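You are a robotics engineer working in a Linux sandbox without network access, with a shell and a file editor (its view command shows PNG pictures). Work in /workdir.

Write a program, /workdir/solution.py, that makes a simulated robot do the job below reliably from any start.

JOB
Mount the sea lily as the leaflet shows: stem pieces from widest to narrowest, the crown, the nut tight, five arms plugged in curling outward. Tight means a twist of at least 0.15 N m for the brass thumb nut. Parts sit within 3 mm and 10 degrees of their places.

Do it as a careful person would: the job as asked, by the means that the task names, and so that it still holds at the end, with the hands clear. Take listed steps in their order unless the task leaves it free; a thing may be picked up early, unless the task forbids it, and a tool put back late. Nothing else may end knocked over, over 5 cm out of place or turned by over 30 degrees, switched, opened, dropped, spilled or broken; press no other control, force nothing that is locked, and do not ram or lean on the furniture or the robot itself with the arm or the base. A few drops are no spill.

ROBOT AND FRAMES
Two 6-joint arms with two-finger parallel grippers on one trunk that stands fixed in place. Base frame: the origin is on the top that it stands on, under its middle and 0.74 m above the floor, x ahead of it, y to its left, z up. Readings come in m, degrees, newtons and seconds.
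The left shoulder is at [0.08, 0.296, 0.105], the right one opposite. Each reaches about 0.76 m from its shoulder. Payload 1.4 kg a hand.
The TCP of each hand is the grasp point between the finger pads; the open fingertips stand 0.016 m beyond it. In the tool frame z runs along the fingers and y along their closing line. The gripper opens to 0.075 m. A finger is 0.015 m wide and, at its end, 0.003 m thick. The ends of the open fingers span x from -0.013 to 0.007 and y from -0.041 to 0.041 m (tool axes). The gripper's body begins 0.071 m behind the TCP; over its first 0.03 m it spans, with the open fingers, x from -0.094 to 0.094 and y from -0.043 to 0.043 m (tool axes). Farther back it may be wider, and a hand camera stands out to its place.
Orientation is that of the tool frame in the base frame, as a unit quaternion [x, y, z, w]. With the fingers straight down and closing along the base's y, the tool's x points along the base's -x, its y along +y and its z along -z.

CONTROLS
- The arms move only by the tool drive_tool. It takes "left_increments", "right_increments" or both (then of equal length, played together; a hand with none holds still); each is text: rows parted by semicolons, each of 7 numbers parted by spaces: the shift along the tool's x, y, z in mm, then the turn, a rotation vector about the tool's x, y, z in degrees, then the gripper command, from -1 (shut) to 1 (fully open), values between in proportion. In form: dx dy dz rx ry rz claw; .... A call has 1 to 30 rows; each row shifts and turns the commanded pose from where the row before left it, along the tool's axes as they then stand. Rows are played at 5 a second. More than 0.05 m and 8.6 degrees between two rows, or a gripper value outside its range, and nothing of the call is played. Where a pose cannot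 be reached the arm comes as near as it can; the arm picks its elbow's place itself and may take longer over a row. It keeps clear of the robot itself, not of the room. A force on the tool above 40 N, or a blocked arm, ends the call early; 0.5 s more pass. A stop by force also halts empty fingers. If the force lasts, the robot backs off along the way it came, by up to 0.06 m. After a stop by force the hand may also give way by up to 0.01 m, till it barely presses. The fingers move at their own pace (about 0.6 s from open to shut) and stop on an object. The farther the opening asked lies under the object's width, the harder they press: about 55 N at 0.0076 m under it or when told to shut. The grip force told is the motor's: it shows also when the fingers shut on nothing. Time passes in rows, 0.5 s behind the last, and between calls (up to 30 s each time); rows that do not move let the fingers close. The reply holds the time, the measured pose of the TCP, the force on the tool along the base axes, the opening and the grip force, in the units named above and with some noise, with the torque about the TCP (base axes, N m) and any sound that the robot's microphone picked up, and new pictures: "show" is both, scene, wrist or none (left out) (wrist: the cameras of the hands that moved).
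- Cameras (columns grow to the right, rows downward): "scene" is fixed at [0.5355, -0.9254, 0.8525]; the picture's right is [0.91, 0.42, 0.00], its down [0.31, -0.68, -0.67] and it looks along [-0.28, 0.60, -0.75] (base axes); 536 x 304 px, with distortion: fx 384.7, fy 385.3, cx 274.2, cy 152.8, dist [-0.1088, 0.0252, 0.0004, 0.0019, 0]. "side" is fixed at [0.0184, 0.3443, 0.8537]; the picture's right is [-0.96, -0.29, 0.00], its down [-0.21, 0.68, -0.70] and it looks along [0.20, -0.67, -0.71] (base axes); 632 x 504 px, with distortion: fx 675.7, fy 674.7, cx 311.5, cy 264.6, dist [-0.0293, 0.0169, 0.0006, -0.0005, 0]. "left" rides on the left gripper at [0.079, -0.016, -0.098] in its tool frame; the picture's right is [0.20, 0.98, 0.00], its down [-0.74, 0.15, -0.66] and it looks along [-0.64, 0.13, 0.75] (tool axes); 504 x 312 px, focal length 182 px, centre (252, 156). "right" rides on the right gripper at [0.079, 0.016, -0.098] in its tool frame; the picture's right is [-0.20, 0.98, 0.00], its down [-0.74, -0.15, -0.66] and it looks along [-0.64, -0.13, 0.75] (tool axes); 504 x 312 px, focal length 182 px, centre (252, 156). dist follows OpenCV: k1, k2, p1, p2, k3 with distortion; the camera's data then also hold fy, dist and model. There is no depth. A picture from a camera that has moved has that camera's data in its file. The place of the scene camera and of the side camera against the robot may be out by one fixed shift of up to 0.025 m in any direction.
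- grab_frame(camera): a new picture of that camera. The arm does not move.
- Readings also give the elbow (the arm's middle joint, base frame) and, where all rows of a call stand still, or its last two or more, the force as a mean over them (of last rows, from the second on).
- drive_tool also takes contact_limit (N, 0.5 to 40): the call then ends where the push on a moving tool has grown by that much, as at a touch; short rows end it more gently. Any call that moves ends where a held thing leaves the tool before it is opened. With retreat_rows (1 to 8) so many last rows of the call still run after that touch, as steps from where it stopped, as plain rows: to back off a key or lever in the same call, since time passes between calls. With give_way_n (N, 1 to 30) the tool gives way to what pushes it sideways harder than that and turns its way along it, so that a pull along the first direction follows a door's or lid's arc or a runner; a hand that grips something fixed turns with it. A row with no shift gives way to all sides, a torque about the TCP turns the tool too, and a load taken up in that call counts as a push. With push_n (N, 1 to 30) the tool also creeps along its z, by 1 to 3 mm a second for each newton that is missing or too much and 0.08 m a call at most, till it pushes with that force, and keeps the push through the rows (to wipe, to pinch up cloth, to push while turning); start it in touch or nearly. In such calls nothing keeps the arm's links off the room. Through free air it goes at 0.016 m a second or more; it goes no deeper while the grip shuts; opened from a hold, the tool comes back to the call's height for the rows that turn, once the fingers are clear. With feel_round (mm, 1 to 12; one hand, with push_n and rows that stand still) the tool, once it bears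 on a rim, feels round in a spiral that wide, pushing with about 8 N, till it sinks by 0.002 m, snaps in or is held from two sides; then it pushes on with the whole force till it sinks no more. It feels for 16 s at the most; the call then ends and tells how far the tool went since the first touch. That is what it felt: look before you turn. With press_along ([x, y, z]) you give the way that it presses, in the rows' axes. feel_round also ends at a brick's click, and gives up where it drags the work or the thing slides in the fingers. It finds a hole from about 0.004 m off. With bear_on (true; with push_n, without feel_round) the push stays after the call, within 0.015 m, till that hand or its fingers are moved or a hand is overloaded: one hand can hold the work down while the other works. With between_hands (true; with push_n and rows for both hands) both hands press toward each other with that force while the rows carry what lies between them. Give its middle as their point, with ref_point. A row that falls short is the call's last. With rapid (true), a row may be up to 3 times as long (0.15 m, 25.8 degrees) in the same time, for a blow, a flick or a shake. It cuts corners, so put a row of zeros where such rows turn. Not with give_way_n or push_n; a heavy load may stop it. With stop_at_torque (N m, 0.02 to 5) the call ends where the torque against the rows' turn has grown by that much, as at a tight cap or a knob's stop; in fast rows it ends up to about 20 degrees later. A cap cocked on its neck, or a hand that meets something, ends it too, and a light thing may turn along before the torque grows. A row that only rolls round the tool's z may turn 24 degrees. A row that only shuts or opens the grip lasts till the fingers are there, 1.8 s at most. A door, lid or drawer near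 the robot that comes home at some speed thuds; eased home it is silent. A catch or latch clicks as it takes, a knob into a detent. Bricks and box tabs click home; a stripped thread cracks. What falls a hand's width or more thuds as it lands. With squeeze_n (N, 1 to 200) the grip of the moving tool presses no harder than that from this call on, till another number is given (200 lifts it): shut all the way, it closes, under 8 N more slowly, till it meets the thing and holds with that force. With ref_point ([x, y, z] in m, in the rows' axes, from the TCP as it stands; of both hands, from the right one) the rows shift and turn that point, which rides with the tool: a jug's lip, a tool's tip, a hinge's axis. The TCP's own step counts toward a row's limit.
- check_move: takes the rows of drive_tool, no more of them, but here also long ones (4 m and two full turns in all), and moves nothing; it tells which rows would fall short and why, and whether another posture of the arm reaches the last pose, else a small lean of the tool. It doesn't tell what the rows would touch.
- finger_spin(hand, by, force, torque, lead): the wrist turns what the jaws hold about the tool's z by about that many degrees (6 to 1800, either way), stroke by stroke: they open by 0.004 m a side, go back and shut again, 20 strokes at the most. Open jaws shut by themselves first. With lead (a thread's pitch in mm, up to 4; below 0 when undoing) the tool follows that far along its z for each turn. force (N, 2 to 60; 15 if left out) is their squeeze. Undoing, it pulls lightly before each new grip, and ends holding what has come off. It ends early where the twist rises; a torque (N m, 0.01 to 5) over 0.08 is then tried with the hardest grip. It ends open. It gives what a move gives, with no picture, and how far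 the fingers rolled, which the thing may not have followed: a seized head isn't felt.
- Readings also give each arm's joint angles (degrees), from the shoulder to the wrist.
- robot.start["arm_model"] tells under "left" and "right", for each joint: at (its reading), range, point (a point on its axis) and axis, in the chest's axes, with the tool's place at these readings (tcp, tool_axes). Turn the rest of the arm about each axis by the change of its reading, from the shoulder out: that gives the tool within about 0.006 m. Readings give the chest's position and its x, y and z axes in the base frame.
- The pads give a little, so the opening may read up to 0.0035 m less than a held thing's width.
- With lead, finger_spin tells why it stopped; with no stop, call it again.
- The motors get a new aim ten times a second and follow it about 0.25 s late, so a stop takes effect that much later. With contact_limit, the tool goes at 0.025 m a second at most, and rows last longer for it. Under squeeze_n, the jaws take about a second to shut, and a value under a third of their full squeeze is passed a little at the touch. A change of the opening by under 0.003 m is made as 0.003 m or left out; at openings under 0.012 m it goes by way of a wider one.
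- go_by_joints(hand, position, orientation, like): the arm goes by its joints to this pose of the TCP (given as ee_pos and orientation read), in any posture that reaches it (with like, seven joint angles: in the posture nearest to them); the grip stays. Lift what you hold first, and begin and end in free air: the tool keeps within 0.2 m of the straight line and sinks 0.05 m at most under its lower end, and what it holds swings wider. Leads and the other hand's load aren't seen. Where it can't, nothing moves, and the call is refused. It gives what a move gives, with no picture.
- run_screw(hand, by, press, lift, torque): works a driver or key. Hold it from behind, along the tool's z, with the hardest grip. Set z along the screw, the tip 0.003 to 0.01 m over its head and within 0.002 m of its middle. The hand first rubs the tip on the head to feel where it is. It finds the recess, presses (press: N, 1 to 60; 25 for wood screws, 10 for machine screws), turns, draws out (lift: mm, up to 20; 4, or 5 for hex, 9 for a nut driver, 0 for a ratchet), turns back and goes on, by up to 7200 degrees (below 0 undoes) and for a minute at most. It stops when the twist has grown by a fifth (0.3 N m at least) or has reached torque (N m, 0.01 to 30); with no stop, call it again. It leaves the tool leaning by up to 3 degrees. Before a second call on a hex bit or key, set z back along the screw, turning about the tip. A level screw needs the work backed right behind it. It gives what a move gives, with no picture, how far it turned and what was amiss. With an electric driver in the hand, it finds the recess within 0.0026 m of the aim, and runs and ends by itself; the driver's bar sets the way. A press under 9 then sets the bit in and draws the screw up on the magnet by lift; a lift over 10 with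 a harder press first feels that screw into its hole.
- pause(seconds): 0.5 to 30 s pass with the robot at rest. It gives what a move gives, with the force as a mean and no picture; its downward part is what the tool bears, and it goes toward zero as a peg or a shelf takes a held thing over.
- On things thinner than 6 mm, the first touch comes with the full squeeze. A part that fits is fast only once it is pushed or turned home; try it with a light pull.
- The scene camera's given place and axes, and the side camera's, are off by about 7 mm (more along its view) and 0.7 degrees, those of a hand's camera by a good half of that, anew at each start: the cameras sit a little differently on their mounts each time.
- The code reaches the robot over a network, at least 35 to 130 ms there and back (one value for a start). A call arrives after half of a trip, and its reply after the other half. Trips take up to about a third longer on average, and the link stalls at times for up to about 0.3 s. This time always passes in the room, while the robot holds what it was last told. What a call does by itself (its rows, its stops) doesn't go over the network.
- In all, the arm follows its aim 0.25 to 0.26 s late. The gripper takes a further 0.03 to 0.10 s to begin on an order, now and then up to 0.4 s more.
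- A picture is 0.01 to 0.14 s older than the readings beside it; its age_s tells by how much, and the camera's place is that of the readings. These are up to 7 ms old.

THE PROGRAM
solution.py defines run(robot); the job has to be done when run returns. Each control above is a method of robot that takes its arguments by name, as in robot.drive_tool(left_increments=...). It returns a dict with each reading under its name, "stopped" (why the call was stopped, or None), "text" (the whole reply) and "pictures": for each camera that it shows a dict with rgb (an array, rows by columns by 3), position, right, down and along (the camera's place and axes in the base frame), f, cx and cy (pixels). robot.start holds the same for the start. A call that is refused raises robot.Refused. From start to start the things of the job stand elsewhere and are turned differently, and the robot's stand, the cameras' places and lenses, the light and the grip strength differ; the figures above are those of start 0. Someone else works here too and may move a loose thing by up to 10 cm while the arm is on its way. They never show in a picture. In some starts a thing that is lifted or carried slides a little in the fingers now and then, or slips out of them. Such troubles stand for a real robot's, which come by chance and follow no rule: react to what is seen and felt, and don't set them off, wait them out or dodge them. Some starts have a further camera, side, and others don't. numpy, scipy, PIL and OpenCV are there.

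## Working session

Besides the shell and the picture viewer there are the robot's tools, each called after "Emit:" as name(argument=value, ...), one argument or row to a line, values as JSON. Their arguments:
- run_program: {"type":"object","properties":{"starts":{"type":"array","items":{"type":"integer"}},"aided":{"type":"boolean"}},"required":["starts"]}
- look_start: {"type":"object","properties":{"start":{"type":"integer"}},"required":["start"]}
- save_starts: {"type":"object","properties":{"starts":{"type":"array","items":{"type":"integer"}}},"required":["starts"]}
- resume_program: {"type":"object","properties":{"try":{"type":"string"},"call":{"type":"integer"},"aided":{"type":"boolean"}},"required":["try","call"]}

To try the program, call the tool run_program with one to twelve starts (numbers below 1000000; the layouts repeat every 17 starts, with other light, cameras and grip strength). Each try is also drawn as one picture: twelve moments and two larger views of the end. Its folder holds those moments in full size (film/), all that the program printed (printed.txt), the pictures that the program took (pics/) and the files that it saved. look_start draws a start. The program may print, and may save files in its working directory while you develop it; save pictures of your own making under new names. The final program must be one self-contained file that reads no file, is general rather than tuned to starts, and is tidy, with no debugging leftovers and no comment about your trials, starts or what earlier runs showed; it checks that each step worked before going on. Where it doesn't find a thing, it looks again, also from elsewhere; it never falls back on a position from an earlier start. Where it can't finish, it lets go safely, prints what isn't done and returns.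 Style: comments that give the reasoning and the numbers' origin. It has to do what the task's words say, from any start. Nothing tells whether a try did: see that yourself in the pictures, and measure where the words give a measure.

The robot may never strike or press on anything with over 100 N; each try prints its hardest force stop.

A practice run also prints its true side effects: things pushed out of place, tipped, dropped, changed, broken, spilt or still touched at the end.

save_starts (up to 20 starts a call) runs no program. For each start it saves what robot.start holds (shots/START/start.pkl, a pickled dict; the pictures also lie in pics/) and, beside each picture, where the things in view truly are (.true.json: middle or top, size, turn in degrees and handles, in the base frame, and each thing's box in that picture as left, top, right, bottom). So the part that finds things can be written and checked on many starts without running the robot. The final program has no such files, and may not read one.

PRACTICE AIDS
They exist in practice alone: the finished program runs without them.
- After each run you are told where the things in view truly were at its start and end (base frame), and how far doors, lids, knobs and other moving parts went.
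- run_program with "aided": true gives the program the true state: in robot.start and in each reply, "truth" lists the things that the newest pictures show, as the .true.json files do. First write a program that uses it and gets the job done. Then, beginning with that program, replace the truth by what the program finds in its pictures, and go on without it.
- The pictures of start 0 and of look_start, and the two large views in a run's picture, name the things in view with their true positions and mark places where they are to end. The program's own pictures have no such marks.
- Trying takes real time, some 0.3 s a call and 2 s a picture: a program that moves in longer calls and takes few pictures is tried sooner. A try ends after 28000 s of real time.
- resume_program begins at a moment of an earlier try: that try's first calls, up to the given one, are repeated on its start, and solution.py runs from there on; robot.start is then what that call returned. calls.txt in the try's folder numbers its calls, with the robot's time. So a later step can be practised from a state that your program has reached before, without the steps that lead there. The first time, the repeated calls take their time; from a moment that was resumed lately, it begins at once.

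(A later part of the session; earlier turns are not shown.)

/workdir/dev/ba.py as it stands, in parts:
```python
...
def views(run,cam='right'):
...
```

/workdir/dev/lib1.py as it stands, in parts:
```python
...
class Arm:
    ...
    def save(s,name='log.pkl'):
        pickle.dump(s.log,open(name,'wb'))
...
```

```bash
cd /workdir/dev; cat edge.py; cat t6.py; cat t7.py; cat t5.py; cat mont.py
```

```text
import numpy as np,cv2
from scipy.ndimage import map_coordinates, gaussian_filter1d
def samp(img,uv):
    sh=uv.shape[:-1]; u=uv.reshape(-1,2).astype(np.float32)
    n=len(u); m=-(-n//1000)*1000; u=np.vstack([u,np.zeros((m-n,2),np.float32)]).reshape(-1,1000,2)
    o=cv2.remap(img.astype(np.float32),u[...,0],u[...,1],cv2.INTER_CUBIC,borderMode=cv2.BORDER_REPLICATE)
    return o.reshape(m,-1)[:n].reshape(*sh,-1)
def find_edges(img,uv,nrm,win,pol=0):
    s=np.arange(-win-1,win+1.01,0.25)
    P=samp(img,uv[:,None]+s[None,:,None]*nrm[:,None])
    g=gaussian_filter1d(P,2,axis=1,order=1)*4
    g=np.linalg.norm(g,axis=2) if pol==0 else pol*g.mean(2)
    g=g[:,3:-3];s=s[3:-3]
    k=np.clip(g.argmax(1),1,len(s)-2);i=np.arange(len(k));a,b,c=g[i,k-1],g[i,k],g[i,k+1]
    d=np.where(a+c-2*b<0,0.5*(a-c)/np.minimum(a+c-2*b,-1e-9),0)
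    ok=(b>=a)&(b>=c)
    return s[k]+0.25*np.clip(d,-1,1),b*ok
def fit(obs,x0,sig,wins=(4,2,1.5,1.5),thr=3,verbose=False):
    """obs(x)-> list of (img, uv, uv_ahead, pol)"""
    x=np.array(x0,float);sig=np.array(sig,float)
    for win in wins:
        O=obs(x);N=[];D=[];G=[]
        for img,uv,u2,pol in O:
            t=u2-uv;t/=np.linalg.norm(t,axis=1)[:,None];n=np.c_[t[:,1],-t[:,0]]
            d,g=find_edges(img,uv,n,win,pol);g=g*((uv>2).all(1)&(uv<[img.shape[1]-3,img.shape[0]-3]).all(1));N.append(n);D.append(d);G.append(g)
        N=np.vstack(N);D=np.concatenate(D);G=np.concatenate(G);U0=np.vstack([o[1] for o in O])
        J=np.array([((np.vstack([o[1] for o in obs(x+np.eye(len(x))[k]*1e-5)])-U0)*N).sum(1)/1e-5 for k in range(len(x))]).T
        dx=np.zeros(len(x))
        for it in range(8):
            r=D-J@dx;sc=max(0.3,win*0.6**it);w=(G>thr)/(1+(r/sc)**2)**2/0.3**2
            H=J.T@(J*w[:,None])+np.diag(1/sig**2);dx=np.linalg.solve(H,J.T@(w*D)+(x0-x)/sig**2)
        x=x+dx
    inl=(G>thr)&(np.abs(r)<0.6)
    if verbose: print('inl',inl.sum(),'/',len(r),'rms',r[inl].std().round(3))
    return x,np.sqrt(np.diag(np.linalg.inv(H))),inl
def poly(P,n,closed=False,m=0.1):
    P=np.array(P,float);Q=np.roll(P,-1,0)
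    if not closed: P,Q=P[:-1],Q[:-1]
    t=np.linspace(m,1-m,n)[None,:,None];A=(P[:,None]*(1-t)+Q[:,None]*t)
    return A.reshape(-1,3),(A+(Q-P)[:,None]*0.01).reshape(-1,3)
def circ(c,r,n,a0=0,a1=360):
    a=np.radians(np.linspace(a0,a1,n,endpoint=False));f=lambda a:np.array(c)+r*np.c_[np.cos(a),np.sin(a),0*a]
    return f(a),f(a+0.01)
from ba import *
from edge import *
from PIL import Image
np.set_printoptions(precision=2,suppress=True,linewidth=160)
def vis(v,A):
    u=proj(v,A,v['C'],v['Rt']); m=gripmask()
    return ((A-v['C'])@v['Rt'][:,2]>0.05)&(u>3).all(1)&(u<[500,308]).all(1)&(m[np.clip(u[:,1],0,311).astype(int),np.clip(u[:,0],0,503).astype(int)]>0)
for s,B,yaw in ((3,[0.368,-0.284],-60),(5,[0.382,-0.355],-72),(0,[0.327,-0.359],-57)):
    V,st=pickle.load(open(f'V{s}.pkl','rb'))
    V=[v for v in V if v['sd'][:3].max()<0.001 and np.linalg.norm(v['C'][:2]-B)<0.28 and (s or v['i']>7)]
    Rz=rv([0,0,np.radians(yaw)]);B=np.r_[B,0]
    C0=(np.array([(30,208),(115,398),(398,398),(478,308),(458,142),(328,70),(130,90)])-250)*[1,-1]*0.0004
    def model(x):
        c=np.c_[x[:14].reshape(7,2),np.full(7,x[14])]
        o=[poly(c,12,True),circ([x[15],x[16],x[17]],x[18],40)]
        return [(a@Rz.T+B,b@Rz.T+B) for a,b in o]
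    x0=np.r_[C0.ravel(),0.022,0,0,0.034,0.019]
    masks=[[vis(v,a) for a,b in model(x0)] for v in V]
    def obs(x):
        M=model(x)
        return [(v['rgb'],proj(v,a[m],v['C'],v['Rt']),proj(v,b[m],v['C'],v['Rt']),0) for v,ms in zip(V,masks) for (a,b),m in zip(M,ms) if m.sum()>1]
    x,sd,_=fit(obs,x0,[0.005]*19,verbose=True);print(x*1000)
    def model2(x):
        return x
    # rod
    def obs2(y):
        O=[]
        for v in V:
            A=np.c_[np.full(20,y[0]),np.full(20,y[1]),np.linspace(0.1,0.16,20)]+B; m=vis(v,np.c_[np.zeros((20,2)),np.linspace(0.1,0.16,20)]+B)
            if m.sum()<2: continue
            d=np.cross(A[0]-v['C'],Z);d/=np.linalg.norm(d)
            for sg in (1,-1): O.append((v['rgb'],proj(v,A[m]+sg*d*y[2],v['C'],v['Rt']),proj(v,A[m]+sg*d*y[2]+Z*.001,v['C'],v['Rt']),0))
        return O
    y,sd,_=fit(obs2,np.array([0,0,0.003]),[0.002]*3,wins=(2,1.5,1.5),verbose=True);print('rod',Rz.T@np.r_[y[:2],0]*1000,y[2]*1000)
# crown & holder
for s,C,yaw,H,hy in ((3,[0.34,-0.496],-49,[0.552,-0.47],-36),(0,[0.317,-0.536],-9,[0.524,-0.459],-23)):
    V,st=pickle.load(open(f'V{s}.pkl','rb'))
    W=[v for v in V if v['sd'][:3].max()<0.001 and np.linalg.norm(v['C']-[*C,0])<0.3]
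    def model(x):
        o=[circ([C[0]+x[0],C[1]+x[1],x[2]],x[3],60),circ([C[0]+x[0],C[1]+x[1],x[2]],x[4],16)]
        for k in range(5):
            a=yaw+np.degrees(x[5])+72*k;c=np.array([C[0]+x[0],C[1]+x[1],x[2]])+U(a)*x[6]
            o.append(poly([c+U(a)*x[7]*i+U(a+90)*x[8]*j for i,j in ((1,1),(-1,1),(-1,-1),(1,-1))],2,True,0.35))
        return o
    x0=np.array([0,0,0.03,0.029,0.0033,0,0.0215,0.0033,0.0024])
    masks=[[vis(v,a) for a,b in model(x0)] for v in W]
    def obs(x):
        M=model(x)
        return [(v['rgb'],proj(v,a[m],v['C'],v['Rt']),proj(v,b[m],v['C'],v['Rt']),0) for v,ms in zip(W,masks) for (a,b),m in zip(M,ms) if m.sum()>1]
    x,sd,_=fit(obs,x0,[0.005]*5+[0.2]+[0.002]*3,wins=(2,1.5,1,1),verbose=True);print('crown',x*1000)
    W=[v for v in V if v['sd'][:3].max()<0.0015 and np.linalg.norm(v['C']-[*H,0])<0.36]
    def model(x):
        c=np.array([H[0]+x[0],H[1]+x[1],x[2]]);a=hy+np.degrees(x[3])
        return [poly([c+U(a)*x[4]*i+U(a+90)*x[5]*j for i,j in ((1,1),(-1,1),(-1,-1),(1,-1))],20,True)]
    x0=np.array([0,0,0.021,0,0.09,0.03])
    masks=[[vis(v,a) for a,b in model(x0)] for v in W]
    x,sd,_=fit(obs,x0,[0.005]*3+[0.1]+[0.002]*2,wins=(2,1.5,1,1),verbose=True);print('holder',x*1000)
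from ba import *
from edge import *
from PIL import Image
np.set_printoptions(precision=2,suppress=True,linewidth=160)
c0=np.array([0.0793,0.0154,-0.098]);Rm=rv(np.radians([-29.5,-36.15,96.85]))
M={0:[4.36,3.68,-5.48,0.08,-0.07,-0.06],3:[-0.24,0.86,0.75,0.37,-0.06,-0.05],5:[3.54,0.89,-6.31,-0.21,-0.13,0.08]}
S={s:views(f'/workdir/runs/005_start{s}')[0] for s in M}
# per finger: outer outline (tip->neck->knee) in a plane x, inner far edge as a 3D line
def model(x,w,sg):
    y=lambda t:sg*(w/2+t)
    xo=x[0]
    A=poly([[xo,y(x[1]),0.013],[xo,y(x[2]),-0.008]],8);B=poly([[xo,y(x[3]),-0.017],[xo,y(x[4]),-0.044]],12)
    C=poly([[x[5],y(x[6]),0.008],[x[7],y(x[8]),-0.04]],16)
    return [A,B,C]
x0=np.array([6.5,2.5,5.5,8.5,21,-3,0,-40,2])/1000
def obs(x):
    O=[]
    for k,s in enumerate(M):
        m=x[18+6*k:24+6*k];c=c0+m[:3];R=rv(m[3:])@Rm
        for v in S[s][-6:]:
            for f,sg in enumerate((1,-1)):
                for j,(a,b) in enumerate(model(x[9*f:9*f+9],v['w'],sg)):
                    if j==2 and v['w']<(0.04 if sg>0 else 0.02): continue
                    O.append((v['rgb'],proj(v,a,c,R),proj(v,b,c,R),0))
    return O
X0=np.r_[x0,x0,np.concatenate([np.r_[np.array(m[:3])/1000,np.radians(m[3:])] for m in M.values()])]
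sig=np.r_[[0.005]*7,0.02,0.005,[0.005]*7,0.02,0.005,([0.0005]*3+[0.001]*3)*3]
x,sd,inl=fit(obs,X0,sig,wins=(8,5,3,2,1.5,1.5),verbose=True,thr=10)
print(x[:9]*1000,x[9:18]*1000,sd[:18]*1000);print((x-X0)[18:].reshape(3,6)*1000)
ims=[]
for k in (0,2,3):
    v=S[3][-6+k];im=cv2.resize(((v['rgb']/255.)**0.6*255).astype(np.uint8),None,fx=5,fy=5,interpolation=cv2.INTER_CUBIC)
    for img,u,_,_ in obs(x):
        if img is v['rgb']:
            for p in u: cv2.circle(im,tuple(((p+.5)*5).astype(int)),2,(255,0,0),-1)
    ims.append(im[550:1300,550:2100])
Image.fromarray(np.vstack(ims[:2])).save('/workdir/pics/v.png')
from ba import *
from PIL import Image,ImageDraw
V,st=pickle.load(open('V3.pkl','rb'))
# rectify views onto a horizontal plane round the base, in the base's own frame
def rect(v,X,yaw,z,half,res,):
    n=int(2*half/res);a=(np.arange(n)+.5)*res-half
    gx,gy=np.meshgrid(a,-a);P=np.array([X[0],X[1],z])+gx.reshape(-1,1)*U(yaw)+gy.reshape(-1,1)*U(yaw+90)
    u=proj(v,P,v['C'],v['Rt']).astype(np.float32).reshape(n,n,2)
    return cv2.remap(v['rgb'],u[...,0],u[...,1],cv2.INTER_CUBIC)
if __name__=='__main__':
    import sys
    idx=[3,5,8,10,14,15]
    ims=[rect(V[i],[0.368,-0.284],-60,float(sys.argv[1]),0.1,0.0004) for i in idx]
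    Image.fromarray(np.vstack([np.hstack(ims[:3]),np.hstack(ims[3:])])).save('/workdir/pics/v.png')
import sys
from PIL import Image, ImageDraw
def mont(files,out,cols=3,scale=1.0,rot=False,crop=None):
    ims=[]
    for f in files:
        i=Image.open(f).convert('RGB')
        if crop: i=i.crop(crop)
        if rot: i=i.rotate(180)
        i=i.resize((int(i.size[0]*scale),int(i.size[1]*scale)),Image.BICUBIC)
        ImageDraw.Draw(i).text((3,3),f.split('/')[-1],fill=(0,255,0))
        ims.append(i)
    W=max(i.size[0] for i in ims);H=max(i.size[1] for i in ims)
    M=Image.new('RGB',(W*cols,H*((len(ims)+cols-1)//cols)))
    for k,i in enumerate(ims): M.paste(i,((k%cols)*W,(k//cols)*H))
    M.save(out)
if __name__=='__main__':
    import argparse
    a=argparse.ArgumentParser(); a.add_argument('files',nargs='+'); a.add_argument('-c',type=int,default=3); a.add_argument('-s',type=float,default=1); a.add_argument('-r',action='store_true'); a.add_argument('-o',default='/workdir/pics/v.png'); a.add_argument('--crop',default=None)
    x=a.parse_args(); mont(x.files,x.o,x.c,x.s,x.r,tuple(map(int,x.crop.split(','))) if x.crop else None)
```

View /workdir/start0/pics/000_scene.png

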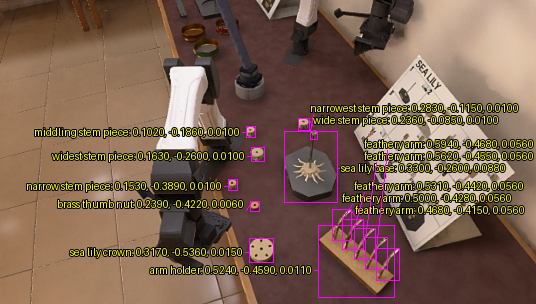

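```bash
cd /workdir; ls shots/0 shots/0/pics runs runs/005_start3 runs/004_start3/pics | head -120; python3 -c "
import json
for t in json.load(open('shots/0/pics/000_side.true.json')) if False else []: print(t)
"; ls shots/0/pics; cat shots/0/pics/*side*.true.json | head -80
```

```text
runs:
002_start3
003_start3
004_start3
005_start0
005_start3
005_start5
005_start9
006_start3

runs/004_start3/pics:
000_left.json
000_left.png
000_right.json
000_right.png
000_scene.json
000_scene.png
000_side.json
000_side.png
002_right.json
002_right.png
003_right.json
003_right.png
005_right.json
005_right.png
006_right.json
006_right.png
007_right.json
007_right.png
009_right.json
009_right.png
010_right.json
010_right.png
011_right.json
011_right.png
012_right.json
012_right.png
014_right.json
014_right.png
015_right.json
015_right.png
017_right.json
017_right.png
019_right.json
019_right.png
021_right.json
021_right.png
022_right.json
022_right.png
023_right.json
023_right.png
025_right.json
025_right.png
027_right.json
027_right.png
028_right.json
028_right.png
029_right.json
029_right.png
031_right.json
031_right.png
032_right.json
032_right.png
033_right.json
033_right.png
036_right.json
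036_right.png
037_right.json
037_right.png
040_right.json
040_right.png
041_right.json
041_right.png
042_right.json
042_right.png
044_right.json
044_right.png
048_right.json
048_right.png
049_side.json
049_side.png
050_right.json
050_right.png

runs/005_start3:
calls.txt
film
film.png
log.pkl
pics
printed.txt
solution.py

shots/0:
pics
start.pkl

shots/0/pics:
000_left.json
000_left.png
000_left.true.json
000_right.json
000_right.png
000_right.true.json
000_scene.json
000_scene.png
000_scene.true.json
000_side.json
000_side.png
000_side.true.json
000_left.json
000_left.png
000_left.true.json
000_right.json
000_right.png
000_right.true.json
000_scene.json
000_scene.png
000_scene.true.json
000_side.json
000_side.png
000_side.true.json
{"time_s": 0.0, "things": [{"name": "sea lily base", "centre": [0.33, -0.26, 0.088], "size": [0.176, 0.13, 0.176], "yaw": -54.0, "tilt": 0, "foot_top_z": [0.0, 0.176], "box": [202, 268, 298, 393]}, {"name": "widest stem piece", "centre": [0.163, -0.26, 0.01], "size": [0.036, 0.034, 0.02], "yaw": -56.0, "tilt": 0, "foot_top_z": [0.0, 0.02], "box": [339, 356, 362, 382]}, {"name": "wide stem piece", "centre": [0.236, -0.085, 0.01], "size": [0.031, 0.03, 0.02], "yaw": -50.0, "tilt": 0, "foot_top_z": [0.0, 0.02], "box": [254, 442, 278, 469]}, {"name": "middling stem piece", "centre": [0.102, -0.186, 0.01], "size": [0.027, 0.025, 0.02], "yaw": -78.0, "tilt": 0, "foot_top_z": [0.0, 0.02], "box": [369, 408, 389, 430]}, {"name": "narrow stem piece", "centre": [0.153, -0.389, 0.01], "size": [0.022, 0.021, 0.02], "yaw": -59.0, "tilt": 0, "foot_top_z": [0.0, 0.02], "box": [369, 301, 384, 318]}, {"name": "narrowest stem piece", "centre": [0.283, -0.115, 0.01], "size": [0.018, 0.017, 0.02], "yaw": -17.0, "tilt": 0, "foot_top_z": [0.0, 0.02], "box": [235, 419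, 249, 437]}, {"name": "sea lily crown", "centre": [0.317, -0.536, 0.015], "size": [0.058, 0.058, 0.03], "yaw": -9.0, "tilt": 0, "foot_top_z": [0.0, 0.03], "box": [293, 215, 325, 242]}, {"name": "feathery arm", "centre": [0.468, -0.415, 0.056], "size": [0.044, 0.009, 0.096], "yaw": 67.0, "tilt": 2, "foot_top_z": [0.008, 0.105], "box": [189, 221, 217, 252]}, {"name": "feathery arm", "centre": [0.5, -0.428, 0.056], "size": [0.044, 0.009, 0.096], "yaw": 67.0, "tilt": 2, "foot_top_z": [0.008, 0.105], "box": [175, 212, 203, 243]}, {"name": "feathery arm", "centre": [0.531, -0.442, 0.056], "size": [0.044, 0.009, 0.096], "yaw": 67.0, "tilt": 2, "foot_top_z": [0.008, 0.105], "box": [162, 204, 190, 235]}, {"name": "feathery arm", "centre": [0.562, -0.455, 0.056], "size": [0.044, 0.009, 0.096], "yaw": 67.0, "tilt": 2, "foot_top_z": [0.008, 0.105], "box": [150, 196, 178, 227]}, {"name": "feathery arm", "centre": [0.594, -0.468, 0.056], "size": [0.044, 0.009, 0.096], "yaw": 67.0, "tilt": 2, "foot_top_z": [0.008, 0.105], "box": [136, 189, 166, 220]}, {"name": "brass thumb nut", "centre": [0.239, -0.422, 0.006], "size": [0.024, 0.024, 0.012], "yaw": -122.0, "tilt": 0, "foot_top_z": [0.0, 0.012], "box": [325, 279, 339, 292]}, {"name": "arm holder", "centre": [0.524, -0.459, 0.011], "size": [0.18, 0.06, 0.021], "yaw": -23.0, "tilt": 0, "foot_top_z": [0.0, 0.021], "box": [144, 207, 235, 272]}]}
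```

```bash
cd /workdir; python3 - <<'E'
import json,glob,numpy as np
for s in range(17):
    T={}
    arms=[]
    for f in glob.glob(f'shots/{s}/pics/*.true.json'):
        for t in json.load(open(f))['things']:
            if t['name']=='feathery arm':
                if t['centre'] not in [a['centre'] for a in arms]: arms.append(t)
            else: T[t['name']]=t
    def pr(n):
        if n not in T: return '   none   '
        c=T[n]['centre']; r=np.hypot(c[0]-.06,c[1]+.3); a=np.degrees(np.arctan2(c[1]+.3,c[0]-.06))
        return '%3.0f/%4.0f'%(r*1000,a)
    print('%2d'%s,*[pr(n) for n in ['widest stem piece','wide stem piece','middling stem piece','narrow stem piece','narrowest stem piece','sea lily crown','brass thumb nut','sea lily base','arm holder']],'by',T['sea lily base']['yaw'],'hy',T['arm holder']['yaw'],'curl',arms[0]['yaw'], len(arms),'side' if glob.glob(f'shots/{s}/pics/*side.png') else '',sep=' | ')
print(set(T))
E
cd dev; python3 mont.py ../shots/{2,4,5,9,10,14}/pics/000_scene.png -c 3 -s 1.1
```

```text
 0 | 110/  21 | 278/  51 | 121/  70 | 129/ -44 | 290/  40 | 349/ -43 | 217/ -34 | 273/   8 | 490/ -19 | by | -54.0 | hy | -23.0 | curl | 67.0 | 5 | side
 1 | 200/  22 | 259/  54 | 143/  57 | 195/  51 | 313/  30 | 377/ -38 | 273/ -27 | 298/  -1 | 482/ -21 | by | -45.0 | hy | -37.0 | curl | 53.0 | 5 | side
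 2 | 174/ -21 |  94/  29 | 124/  73 | 131/ -42 | 255/  44 | 384/ -38 | 262/ -36 | 301/   0 | 451/ -23 | by | -53.0 | hy | -43.0 | curl | 47.0 | 5 | side
 3 | 147/  19 | 301/  47 | 182/  71 | 152/  -8 | 239/  40 | 342/ -35 | 209/ -16 | 308/   3 | 521/ -19 | by | -60.0 | hy | -36.0 | curl | 54.0 | 5 | side
 4 |  98/  14 | 266/  51 | 176/  85 | 195/ -23 | 181/  50 | 328/ -43 | 183/ -43 | 283/  11 | 472/ -19 | by | -32.0 | hy | -75.0 | curl | 15.0 | 5 | sideTraceback (most recent call last):
  File "<stdin>", line 14, in <module>
KeyError: 'arm holder'
```

View /workdir/pics/v.png

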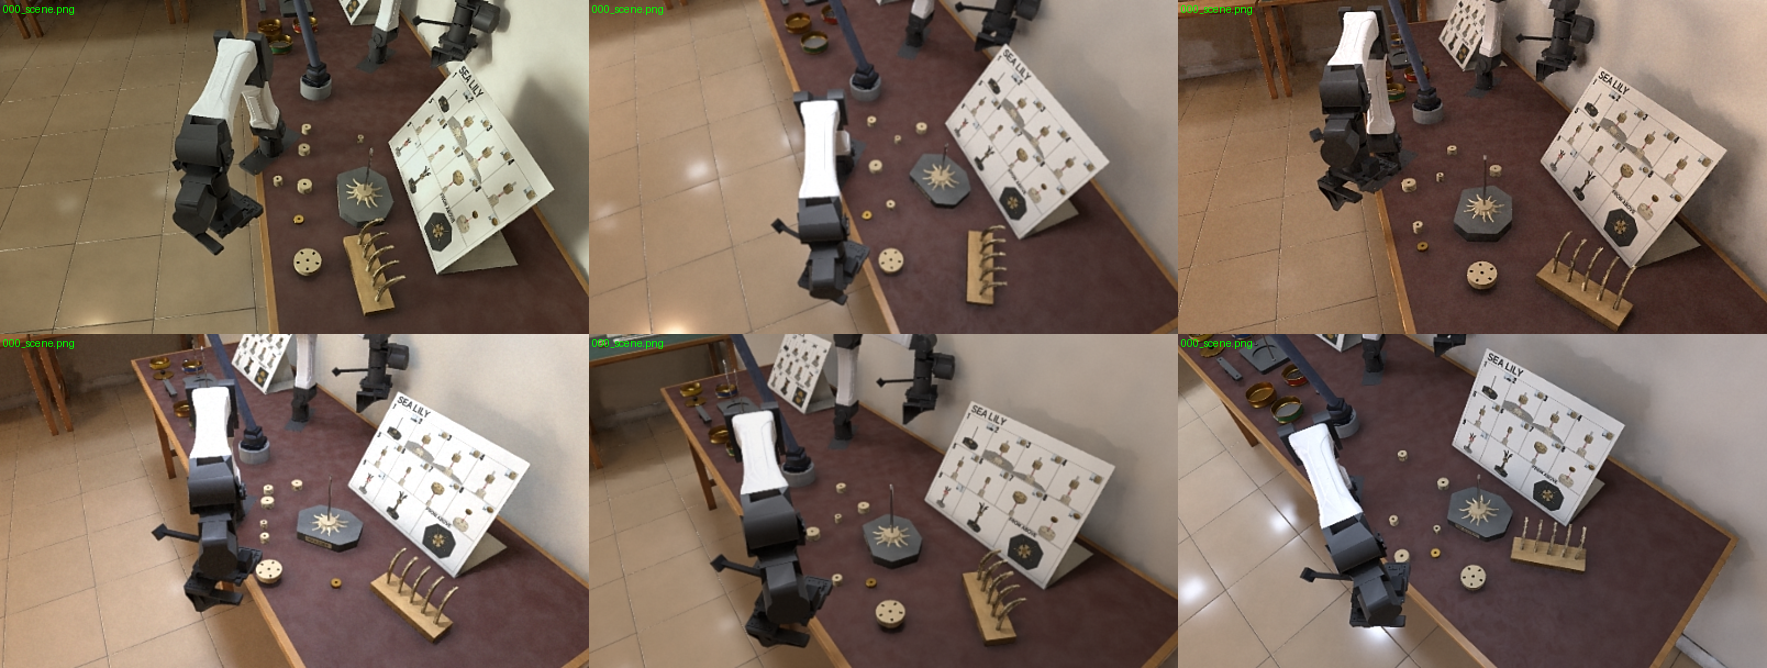

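```bash
cd /workdir; cat > dev/lay.py <<'E'
import json,glob,numpy as np
def layout(s):
    T={}
    arms=[]
    for f in glob.glob(f'/workdir/shots/{s}/pics/*.true.json'):
        for t in json.load(open(f))['things']:
            if t['name']=='feathery arm':
                if t['centre'] not in [a['centre'] for a in arms]: arms.append(t)
            else: T[t['name']]=t
    return T,arms
if __name__=='__main__':
  for s in range(17):
    T,arms=layout(s)
    def pr(n):
        if n not in T: return '  none  '
        c=T[n]['centre']; r=np.hypot(c[0]-.06,c[1]+.3); a=np.degrees(np.arctan2(c[1]+.3,c[0]-.06))
        return '%3.0f/%4.0f'%(r*1000,a)
    print('%2d'%s,*[pr(n) for n in ['widest stem piece','wide stem piece','middling stem piece','narrow stem piece','narrowest stem piece','sea lily crown','brass thumb nut','sea lily base','arm holder']],'by %d'%T['sea lily base']['yaw'],'curl',arms[0]['yaw'] if arms else None, len(arms),'side' if glob.glob(f'shots/{s}/pics/*side.png') else '',sep='|')
E
python3 dev/lay.py; python3 - <<'E'
import pickle,numpy as np
for s in (0,2,4,9):
    st=pickle.load(open(f'/workdir/shots/{s}/start.pkl','rb'))
    print(st['chest position'],st['right_ee_pos'],st['left_ee_pos'])
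    m=st['arm_model']['right']
    if s==0:
        for k in m: print(k,m[k])
        print(st['text'])
E
cat dev/e4.py; cat runs/006_start3/printed.txt | cut -c1-260 | head -70
```

```text
 0|110/  21|278/  51|121/  70|129/ -44|290/  40|349/ -43|217/ -34|273/   8|490/ -19|by -54|curl|67.0|5|side
 1|200/  22|259/  54|143/  57|195/  51|313/  30|377/ -38|273/ -27|298/  -1|482/ -21|by -45|curl|53.0|5|side
 2|174/ -21| 94/  29|124/  73|131/ -42|255/  44|384/ -38|262/ -36|301/   0|451/ -23|by -53|curl|47.0|5|side
 3|147/  19|301/  47|182/  71|152/  -8|239/  40|342/ -35|209/ -16|308/   3|521/ -19|by -60|curl|54.0|5|side
 4| 98/  14|266/  51|176/  85|195/ -23|181/  50|328/ -43|183/ -43|283/  11|472/ -19|by -32|curl|15.0|5|side
 5|112/ -25|294/  22|187/  50|267/ -39|156/   7|468/ -30|328/ -41|327/ -10|  none  |by -72|curl|75.0|5|side
 6|104/  18|232/  36|214/  70|113/ -30|239/  50|307/ -37|216/ -34|282/   9|467/ -22|by -44|curl|22.0|5|side
 7|133/  24|327/  42|217/  72|106/ -33|201/  46|407/ -31|296/ -26|309/   8|480/ -16|by -62|curl|70.0|5|side
 8|109/  13|238/  66|129/  47|158/ -13|215/  51|354/ -25|243/ -40|262/  10|494/ -15|by -37|curl|58.0|5|side
 9|103/  43|214/  53|138/  66|139/ -28|102/ -11|250/ -45|361/ -25|264/   5|520/ -19|by -8|curl|55.0|5|side
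10| 83/  27|245/  44|269/  71|210/ -31|164/  42|368/ -31|276/ -21|284/  10|525/ -14|by -64|curl|17.0|5|side
11|158/ -37|272/  37|124/  45|224/ -26|254/  47|372/ -38|299/ -29|317/   6|464/ -20|by -25|curl|23.0|5|side
12|167/ -23|339/  46|123/  68|105/   6|204/  47|416/ -29|246/ -32|309/   4|532/ -17|by -78|curl|34.0|5|side
13|126/  23|246/  63|188/  78|227/ -41|201/  29|402/ -34|233/ -27|269/   5|483/ -17|by -42|curl|73.0|5|side
14|237/ -45|269/  12|216/  49|150/ -24|267/ -20|412/ -34|295/ -32|363/  -7|556/ -18|by -31|curl|77.0|5|side
15|141/  13|157/  66|223/  56|205/ -40|218/  33|437/ -38|291/ -38|305/  -2|551/ -23|by -40|curl|9.0|5|side
16| 94/ -39|216/  66|188/  22|159/ -48|219/  33|377/ -34|212/ -21|278/  -2|472/ -22|by -39|curl|42.0|5|side
[0.0001, 0.0001, 0.105] [0.1883, -0.6312, 0.1204] [0.3003, 0.2431, 0.1221]
at [-62.24, 21.4, 0.0, 80.17, 77.2, 90.65, -61.98]
range [[-148.0, 173.0], [-88.0, 118.0], [0.0, 0.0], [2.0, 175.0], [-88.0, 88.0], [2.0, 178.0], [-118.0, 118.0]]
point [[0.06, -0.3, -0.0409], [0.0693, -0.3177, 0.0], [0.0693, -0.3177, 0.0], [0.1142, -0.4029, 0.2458], [0.2316, -0.626, 0.2555], [0.2507, -0.6623, 0.1824], [0.2323, -0.6282, 0.1462]]
axis [[0.0, 0.0, 1.0], [0.8849, 0.4658, 0.0], [0.0, 0.0, 0.0], [0.8849, 0.4658, 0.0], [0.8849, 0.4658, 0.0], [-0.4657, 0.8847, -0.0215], [0.0, -0.0243, -0.9997]]
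slides [False, False, False, False, False, False, False]
tcp [0.1883, -0.6312, 0.0153]
tool_axes [[-1.0, 0.0046, -0.0002], [0.0046, 0.9997, -0.0243], [0.0, -0.0243, -0.9997]]
time: 0.0
left_ee_pos: [0.3003, 0.2431, 0.1221]
left_orientation: [-0.001, 1.0, -0.001, -0.004]
left_ft_force: [-0.7, -0.6, 0.2]
left_wrist_torque: [0.0, -0.01, 0.02]
left_width: 0.0749
left_grasp_force: 0.0
left_joint angles: [11.2, 4.3, 0.0, 100.9, 75.3, 89.9, 11.4]
left_elbow: [0.099, 0.2919, 0.3679]
right_ee_pos: [0.1883, -0.6312, 0.1204]
right_orientation: [0.003, 1.0, -0.012, 0.0]
right_ft_force: [-0.7, 0.0, -0.3]
right_wrist_torque: [0.0, 0.04, -0.02]
right_width: 0.0749
right_grasp_force: 0.1
right_joint angles: [-62.2, 21.4, 0.0, 80.2, 77.2, 90.6, -62.0]
right_elbow: [0.1141, -0.4029, 0.351]
chest position: [0.0001, 0.0001, 0.105]
chest axes: [[1.0, 0.0, 0.0], [0.0, 1.0, 0.0], [0.0, 0.0, 1.0]]
[0.0001, 0.0001, 0.105] [0.1875, -0.6306, 0.1205] [0.2974, 0.2431, 0.1177]
[-0.0001, -0.0001, 0.1051] [0.1877, -0.6299, 0.1199] [0.301, 0.2425, 0.117]
[-0.0001, -0.0, 0.1049] [0.1875, -0.6317, 0.1213] [0.2956, 0.2435, 0.1194]
def run(robot):
    a=Arm(robot)
    rng=np.random.default_rng(0)
    try:
        p,R=a.meas()
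        a.go(p+Z*0.03,ori(-30,5),tag='up',quiet=True)
        a.go([0.24,-0.3,0.2],ori(0,15),joint=True,quiet=True)
        def chk(P):
            rows=[];p0,R0_=a.p,a.R
            for p,R in P:
                rows.append([*(R0_.T@(p-p0)*1000),*np.degrees(logR(R0_.T@R)),1]);p0,R0_=p,R
            return robot.check_move(right_increments=';'.join(' '.join('%.3f'%v for v in x) for x in rows))
        res=[]
        first=True
        for az in (0,45,-45):
          for r in (0.08,0.1,0.12,0.15,0.18):
            line=''
            for lean in (0,10,20):
                for dy in (-110,-90,-70,-45,0,45,70,90,110):
                    p=np.array([0.06,-0.3,0.018])+U(az)*r;R=ori(az+dy,lean)
                    q=a.K.ik(p,R)
                    if a.K.margin(q)<0: line+='x';continue
                    if az and (lean!=10): line+=' ';continue
                    c=chk([(p+Z*0.1,R),(p,R)])
                    if first: print(c);first=False
                    t=c['text'];line+='B' if 'body' in t or 'itself' in t else ('.' if 'short' not in t or 'no row' in t.lower() else '?')
                    res.append((az,r,lean,dy,q,t))
                line+=' | '
            print(az,r,line)
        pickle.dump(res,open('chk.pkl','wb'))
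        print(set(x[-1][:150] for x in res[::12]))
        # small corrections
        for k in range(8):
            p=np.array([0.33,-0.38,0.2])+rng.normal(size=3)*0.01;R=ori(-15+rng.normal()*10,20)
            a.go(p,R,quiet=True);o=[]
            for i in range(5):
                e=a.meas()[0]-p;o.append((e*1000).round(1).tolist());a.go(a.p-e*(1 if k<4 else 0.7),quiet=True)
            print(o)
        for k in range(6):
            p=np.array([0.33,-0.38,0.2])+rng.normal(size=3)*0.01;R=ori(-15+rng.normal()*10,20)
            a.go(p,R,quiet=True);e0=a.meas()[0]-p
            P=[(p+0.005*(1-i/10)*(-1)**i*np.array([1,1,1.]),R) for i in range(11)]
            a.play(P,quiet=True);print('dither',(e0*1000).round(1),((a.meas()[0]-p)*1000).round(1))
        for k in range(4):
            p=np.array([0.33,-0.38,0.22]);R=ori(-15,20)
            a.fine(p,R,n=5);o=[]
            for i in range(6):
                a.go(a.p-Z*0.004,quiet=True,step=0.002);o.append(((a.meas()[0]-p)*1000).round(1).tolist())
            print('down',o)
    finally:
        a.save()
{'stopped': None, 'text': "right hand would fall short: row 1, 2 (row 1: the arm would meet the robot's body; short by 0.032 m and 27.0 degrees; no clear posture reaches the last pose from here)", 'right hand would fall short': "row 1, 2 (row 1: the arm would 
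0 0.08 BBBBBBBBB | ?BBBBBBB? | x?BBBBB?x | 
0 0.1 BBBBBBBBB | ?BBBBBBB? | x?BBBBB?x | 
0 0.12 BBB.BBBBB | BBB.BBBBB | xBBBBBBBx | 
0 0.15 ....B.... | ....B.... | ?...B...? | 
0 0.18 ......... | ....B.... | ....B.... | 
45 0.08           | ?BBBBBBB? | x       x | 
45 0.1           | BBBBBBBB? | x       x | 
45 0.12           | BBB.BBBBB | x       x | 
45 0.15           | ....B.... |           | 
45 0.18           | ....B.... |           | 
-45 0.08           | ?BBBBBBBB | x       x | 
-45 0.1           | ?BBBBBBBB | x       x | 
-45 0.12           | BBBBBBBBB | x       x | 
-45 0.15           | ....B.... |           | 
-45 0.18           | ....B.... |           | 
{"right hand would fall short: row 1, 2 (row 1: the arm would meet the robot's body; short by 0.032 m and 27.0 degrees; no clear posture reaches the las", "right hand would fall short: row 1, 2 (row 1: the arm would meet the robot's body; short by 0.02 m and 1
[[-2.6, 1.5, -0.2], [-0.1, 0.3, 0.3], [1.1, -0.7, -0.0], [0.8, -1.2, -0.0], [0.8, -0.8, 0.1]]
[[-0.4, -0.4, -0.6], [-0.7, -0.9, -0.4], [0.7, -0.1, 1.5], [0.5, 0.1, 1.3], [-0.7, 0.3, -1.4]]
[[-0.2, 2.6, -0.8], [-0.7, -0.8, 0.0], [0.6, -1.2, 0.7], [0.6, -0.4, 0.7], [-0.2, -0.3, -0.9]]
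[[-0.2, -0.0, 0.9], [0.1, 0.1, 0.5], [-0.1, 0.1, -1.2], [-0.2, 0.1, -1.2], [0.5, 0.2, 1.1]]
[[-0.7, -1.8, -0.1], [0.3, 0.1, 0.7], [0.3, -0.0, 0.7], [0.0, -0.2, 0.8], [-0.6, 1.0, -1.2]]
[[0.7, -0.7, -0.5], [-0.3, 0.4, 0.7], [-0.2, 0.4, 0.6], [-0.2, 0.4, 0.6], [-0.2, 0.3, -0.3]]
[[-1.5, 1.9, -0.1], [0.7, 0.2, 0.7], [0.7, 0.2, 0.8], [0.7, 0.2, 0.6], [0.1, -0.5, 0.3]]
[[1.1, -0.1, 0.5], [-0.1, 0.1, -0.0], [-0.1, -0.0, -0.1], [-0.1, -0.0, -0.1], [-0.1, -0.0, -0.1]]
dither [-1.5 -1.2  1.5] [-0.4  0.3  1. ]
dither [0.5 0.2 1.4] [ 0.5 -0.2 -0.1]
dither [ 1.2 -0.5  0.3] [-0.6 -0.5  0.2]
dither [0.5 0.5 0.8] [ 0.4 -0.3  0.6]
dither [-1.4  0.3  1.8] [0.9 0.1 0.7]
dither [ 0.1 -0.6  0.8] [ 0.4 -0.4  0.9]
 fine 4 [0.6 0.8 0.8]
down [[-0.2, 0.3, -3.6], [-0.4, 0.8, -9.0], [-0.8, 1.3, -13.2], [-0.4, 0.0, -16.4], [-0.8, 0.8, -21.6], [-0.5, 0.1, -25.6]]
 fine 1 [-0.2 -0.1 -0.3]
down [[0.2, -0.2, -3.8], [0.1, -0.9, -9.3], [-0.5, -0.6, -13.8], [-0.2, -0.9, -17.8], [0.1, -1.1, -22.1], [-0.2, -1.2, -25.6]]
 fine 2 [-0.2 -0.5 -0.1]
down [[0.2, 0.4, -6.9], [0.6, 0.1, -12.0], [-0.1, -0.1, -15.3], [-0.1, -0.5, -19.6], [0.0, -0.4, -22.7], [-0.1, 0.3, -27.5]]
 fine 2 [-0.1 -0.1  0.2]
down [[-0.7, 0.3, -4.6], [-0.5, -0.3, -9.3], [-0.9, 0.9, -13.6], [-0.5, 0.9, -18.2], [-1.2, 0.6, -21.1], [-0.7, 0.4, -25.9]]
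```

```bash
cd /workdir/dev; cat t3.py; python3 - <<'E'
import pickle
L=pickle.load(open('/workdir/runs/005_start3/log.pkl','rb'))
r=L[5]['reply']
for k in r:
    if k not in('pictures','truth','text'): print(k,r[k])
p=r['pictures']['right']
for k in p:
    if k!='rgb': print(k,p[k])
print(r['text'])
E
python3 mont.py ../runs/005_start9/pics/0{02,03,04,05,06,07,08,09,10,11,12,13,14,15,16,17,18,19,20,21}_right.png -c 4 -s 0.9 -r
```

```text
from ba import *
import sys
def control(V,win):
    D={}
    for i,v in enumerate(V):
        for t in v['truth'] or []:
            if 'stem' in t['name'] or 'crown' in t['name'] or 'brass' in t['name']:
                X=(*t['centre'][:2],t['foot_top_z'][1]); u=holes(v,np.array(X),0.0035,win)
                if u is not None: D.setdefault(X,[]).append((i,u))
    return [(np.array(X),0.0003,o) for X,o in D.items() if len(o)>2]
for s in sys.argv[1:]:
    V,T,st=pickle.load(open(f'T{s}.pkl','rb'))
    bundle(V,T)
    for win in (8,3,2):
        c=control(V,win)
        X,pts=bundle(V,T,c)
    print([len(x[2]) for x in c]); print(((X[-len(c):]-[x[0] for x in c])*1000).round(1).tolist())
    if s=='5': report(V)
    pickle.dump((V,st),open(f'V{s}.pkl','wb'))
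stopped None
time 8.2
left_ee_pos [0.2997, 0.2428, 0.1268]
left_orientation [0.0, 1.0, -0.001, -0.005]
left_ft_force [0.1, 0.5, -0.2]
left_mean force [0.25, -0.1, 0.01]
left_wrist_torque [-0.01, 0.0, -0.02]
left_width 0.0749
left_grasp_force 0.0
left_joint angles [11.2, 4.2, 0.0, 99.9, 76.4, 89.7, 11.3]
left_elbow [0.099, 0.2921, 0.368]
right_ee_pos [0.2236, -0.414, 0.2196]
right_orientation [0.296, 0.939, -0.047, 0.166]
right_ft_force [0.0, -1.1, -0.1]
right_mean force [0.32, -1.8, 1.05]
right_wrist_torque [0.04, 0.03, 0.03]
right_width 0.0749
right_grasp_force 0.1
right_joint angles [-35.3, -19.8, 0.0, 98.4, 81.5, 89.4, -0.3]
right_elbow [0.0041, -0.2599, 0.3531]
right joints allow a turn about the tool's z of [130.0, -130.0]
chest position [-0.0, -0.0001, 0.1049]
chest axes [[1.0, 0.0, 0.0], [0.0, 1.0, 0.0], [0.0, 0.0, 1.0]]
position [ 0.1437 -0.3402  0.2848]
right [0.7159 0.6938 0.078 ]
down [ 0.2958 -0.4026  0.8663]
along [ 0.6325 -0.5971 -0.4934]
f 182.1
cx 252.0
cy 156.0
age_s 0.084
time: 8.2
left_ee_pos: [0.2997, 0.2428, 0.1268]
left_orientation: [0.0, 1.0, -0.001, -0.005]
left_ft_force: [0.1, 0.5, -0.2]
left_mean force: [0.25, -0.1, 0.01]
left_wrist_torque: [-0.01, 0.0, -0.02]
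left_width: 0.0749
left_grasp_force: 0.0
left_joint angles: [11.2, 4.2, 0.0, 99.9, 76.4, 89.7, 11.3]
left_elbow: [0.099, 0.2921, 0.368]
right_ee_pos: [0.2236, -0.414, 0.2196]
right_orientation: [0.296, 0.939, -0.047, 0.166]
right_ft_force: [0.0, -1.1, -0.1]
right_mean force: [0.32, -1.8, 1.05]
right_wrist_torque: [0.04, 0.03, 0.03]
right_width: 0.0749
right_grasp_force: 0.1
right_joint angles: [-35.3, -19.8, 0.0, 98.4, 81.5, 89.4, -0.3]
right_elbow: [0.0041, -0.2599, 0.3531]
right joints allow a turn about the tool's z of: [130.0, -130.0]
chest position: [-0.0, -0.0001, 0.1049]
chest axes: [[1.0, 0.0, 0.0], [0.0, 1.0, 0.0], [0.0, 0.0, 1.0]]Traceback (most recent call last):
  File "/workdir/dev/mont.py", line 19, in <module>
    x=a.parse_args(); mont(x.files,x.o,x.c,x.s,x.r,tuple(map(int,x.crop.split(','))) if x.crop else None)
                      ~~~~^^^^^^^^^^^^^^^^^^^^^^^^^^^^^^^^^^^^^^^^^^^^^^^^^^^^^^^^^^^^^^^^^^^^^^^^^^^^^^^
  File "/workdir/dev/mont.py", line 6, in mont
    i=Image.open(f).convert('RGB')
      ~~~~~~~~~~^^^
    fp = builtins.open(filename, "rb")
FileNotFoundError: [Errno 2] No such file or directory: '../runs/005_start9/pics/004_right.png'
```

View /workdir/pics/v.png

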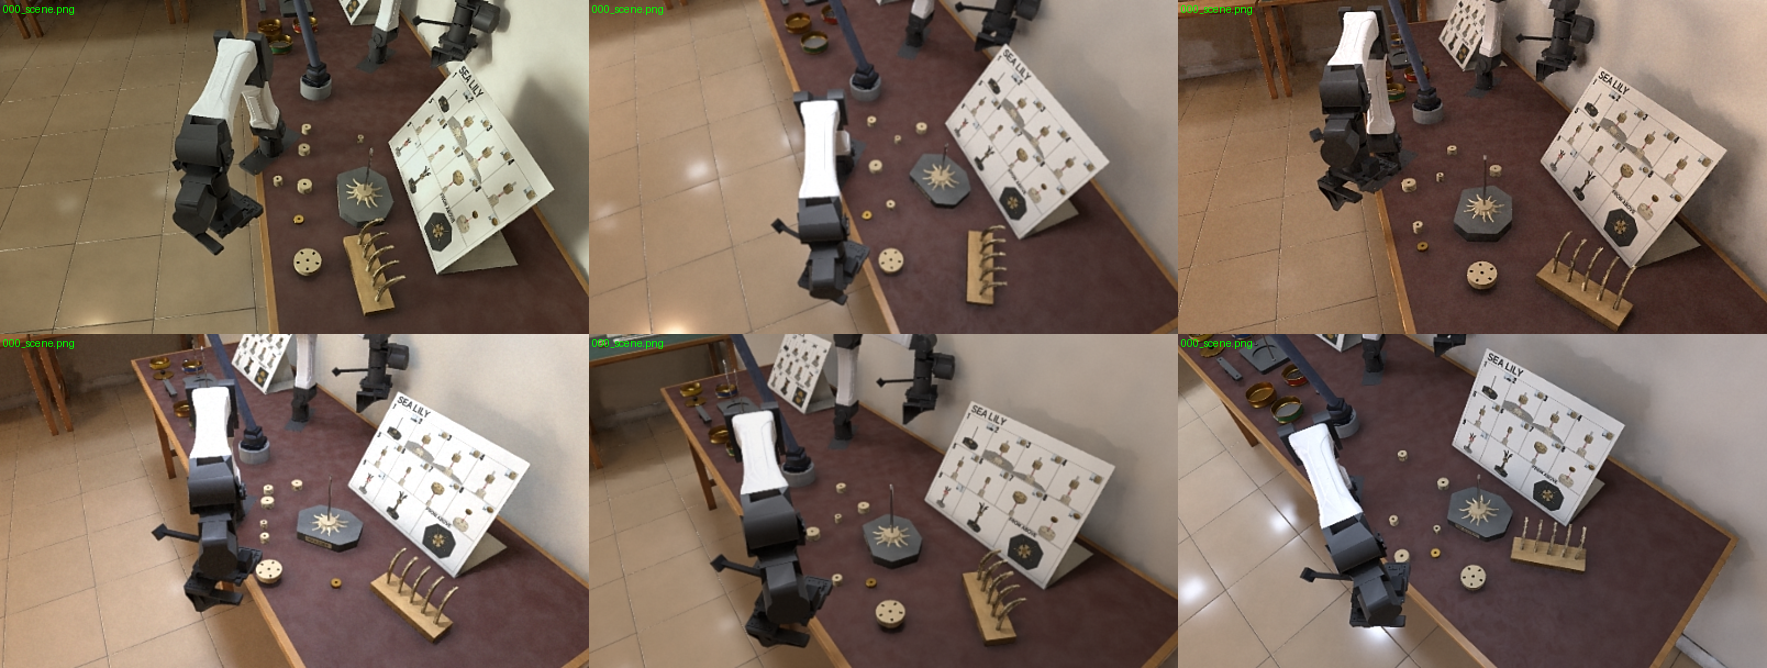

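```bash
cd /workdir/dev; python3 - <<'E'
from ba import *
from PIL import Image
V,L=views('/workdir/runs/005_start9')
ims=[]
for k,v in enumerate(V[1:25]):
    im=np.ascontiguousarray(v['rgb'][::-1,::-1]);cv2.putText(im,str(k+1),(3,15),0,0.5,(0,255,0));ims.append(cv2.resize(im,None,fx=0.8,fy=0.8,interpolation=cv2.INTER_AREA))
Image.fromarray(np.vstack([np.hstack(ims[i:i+4]) for i in range(0,24,4)])).save('/workdir/pics/v.png')
E
```

```text
(no output)
```

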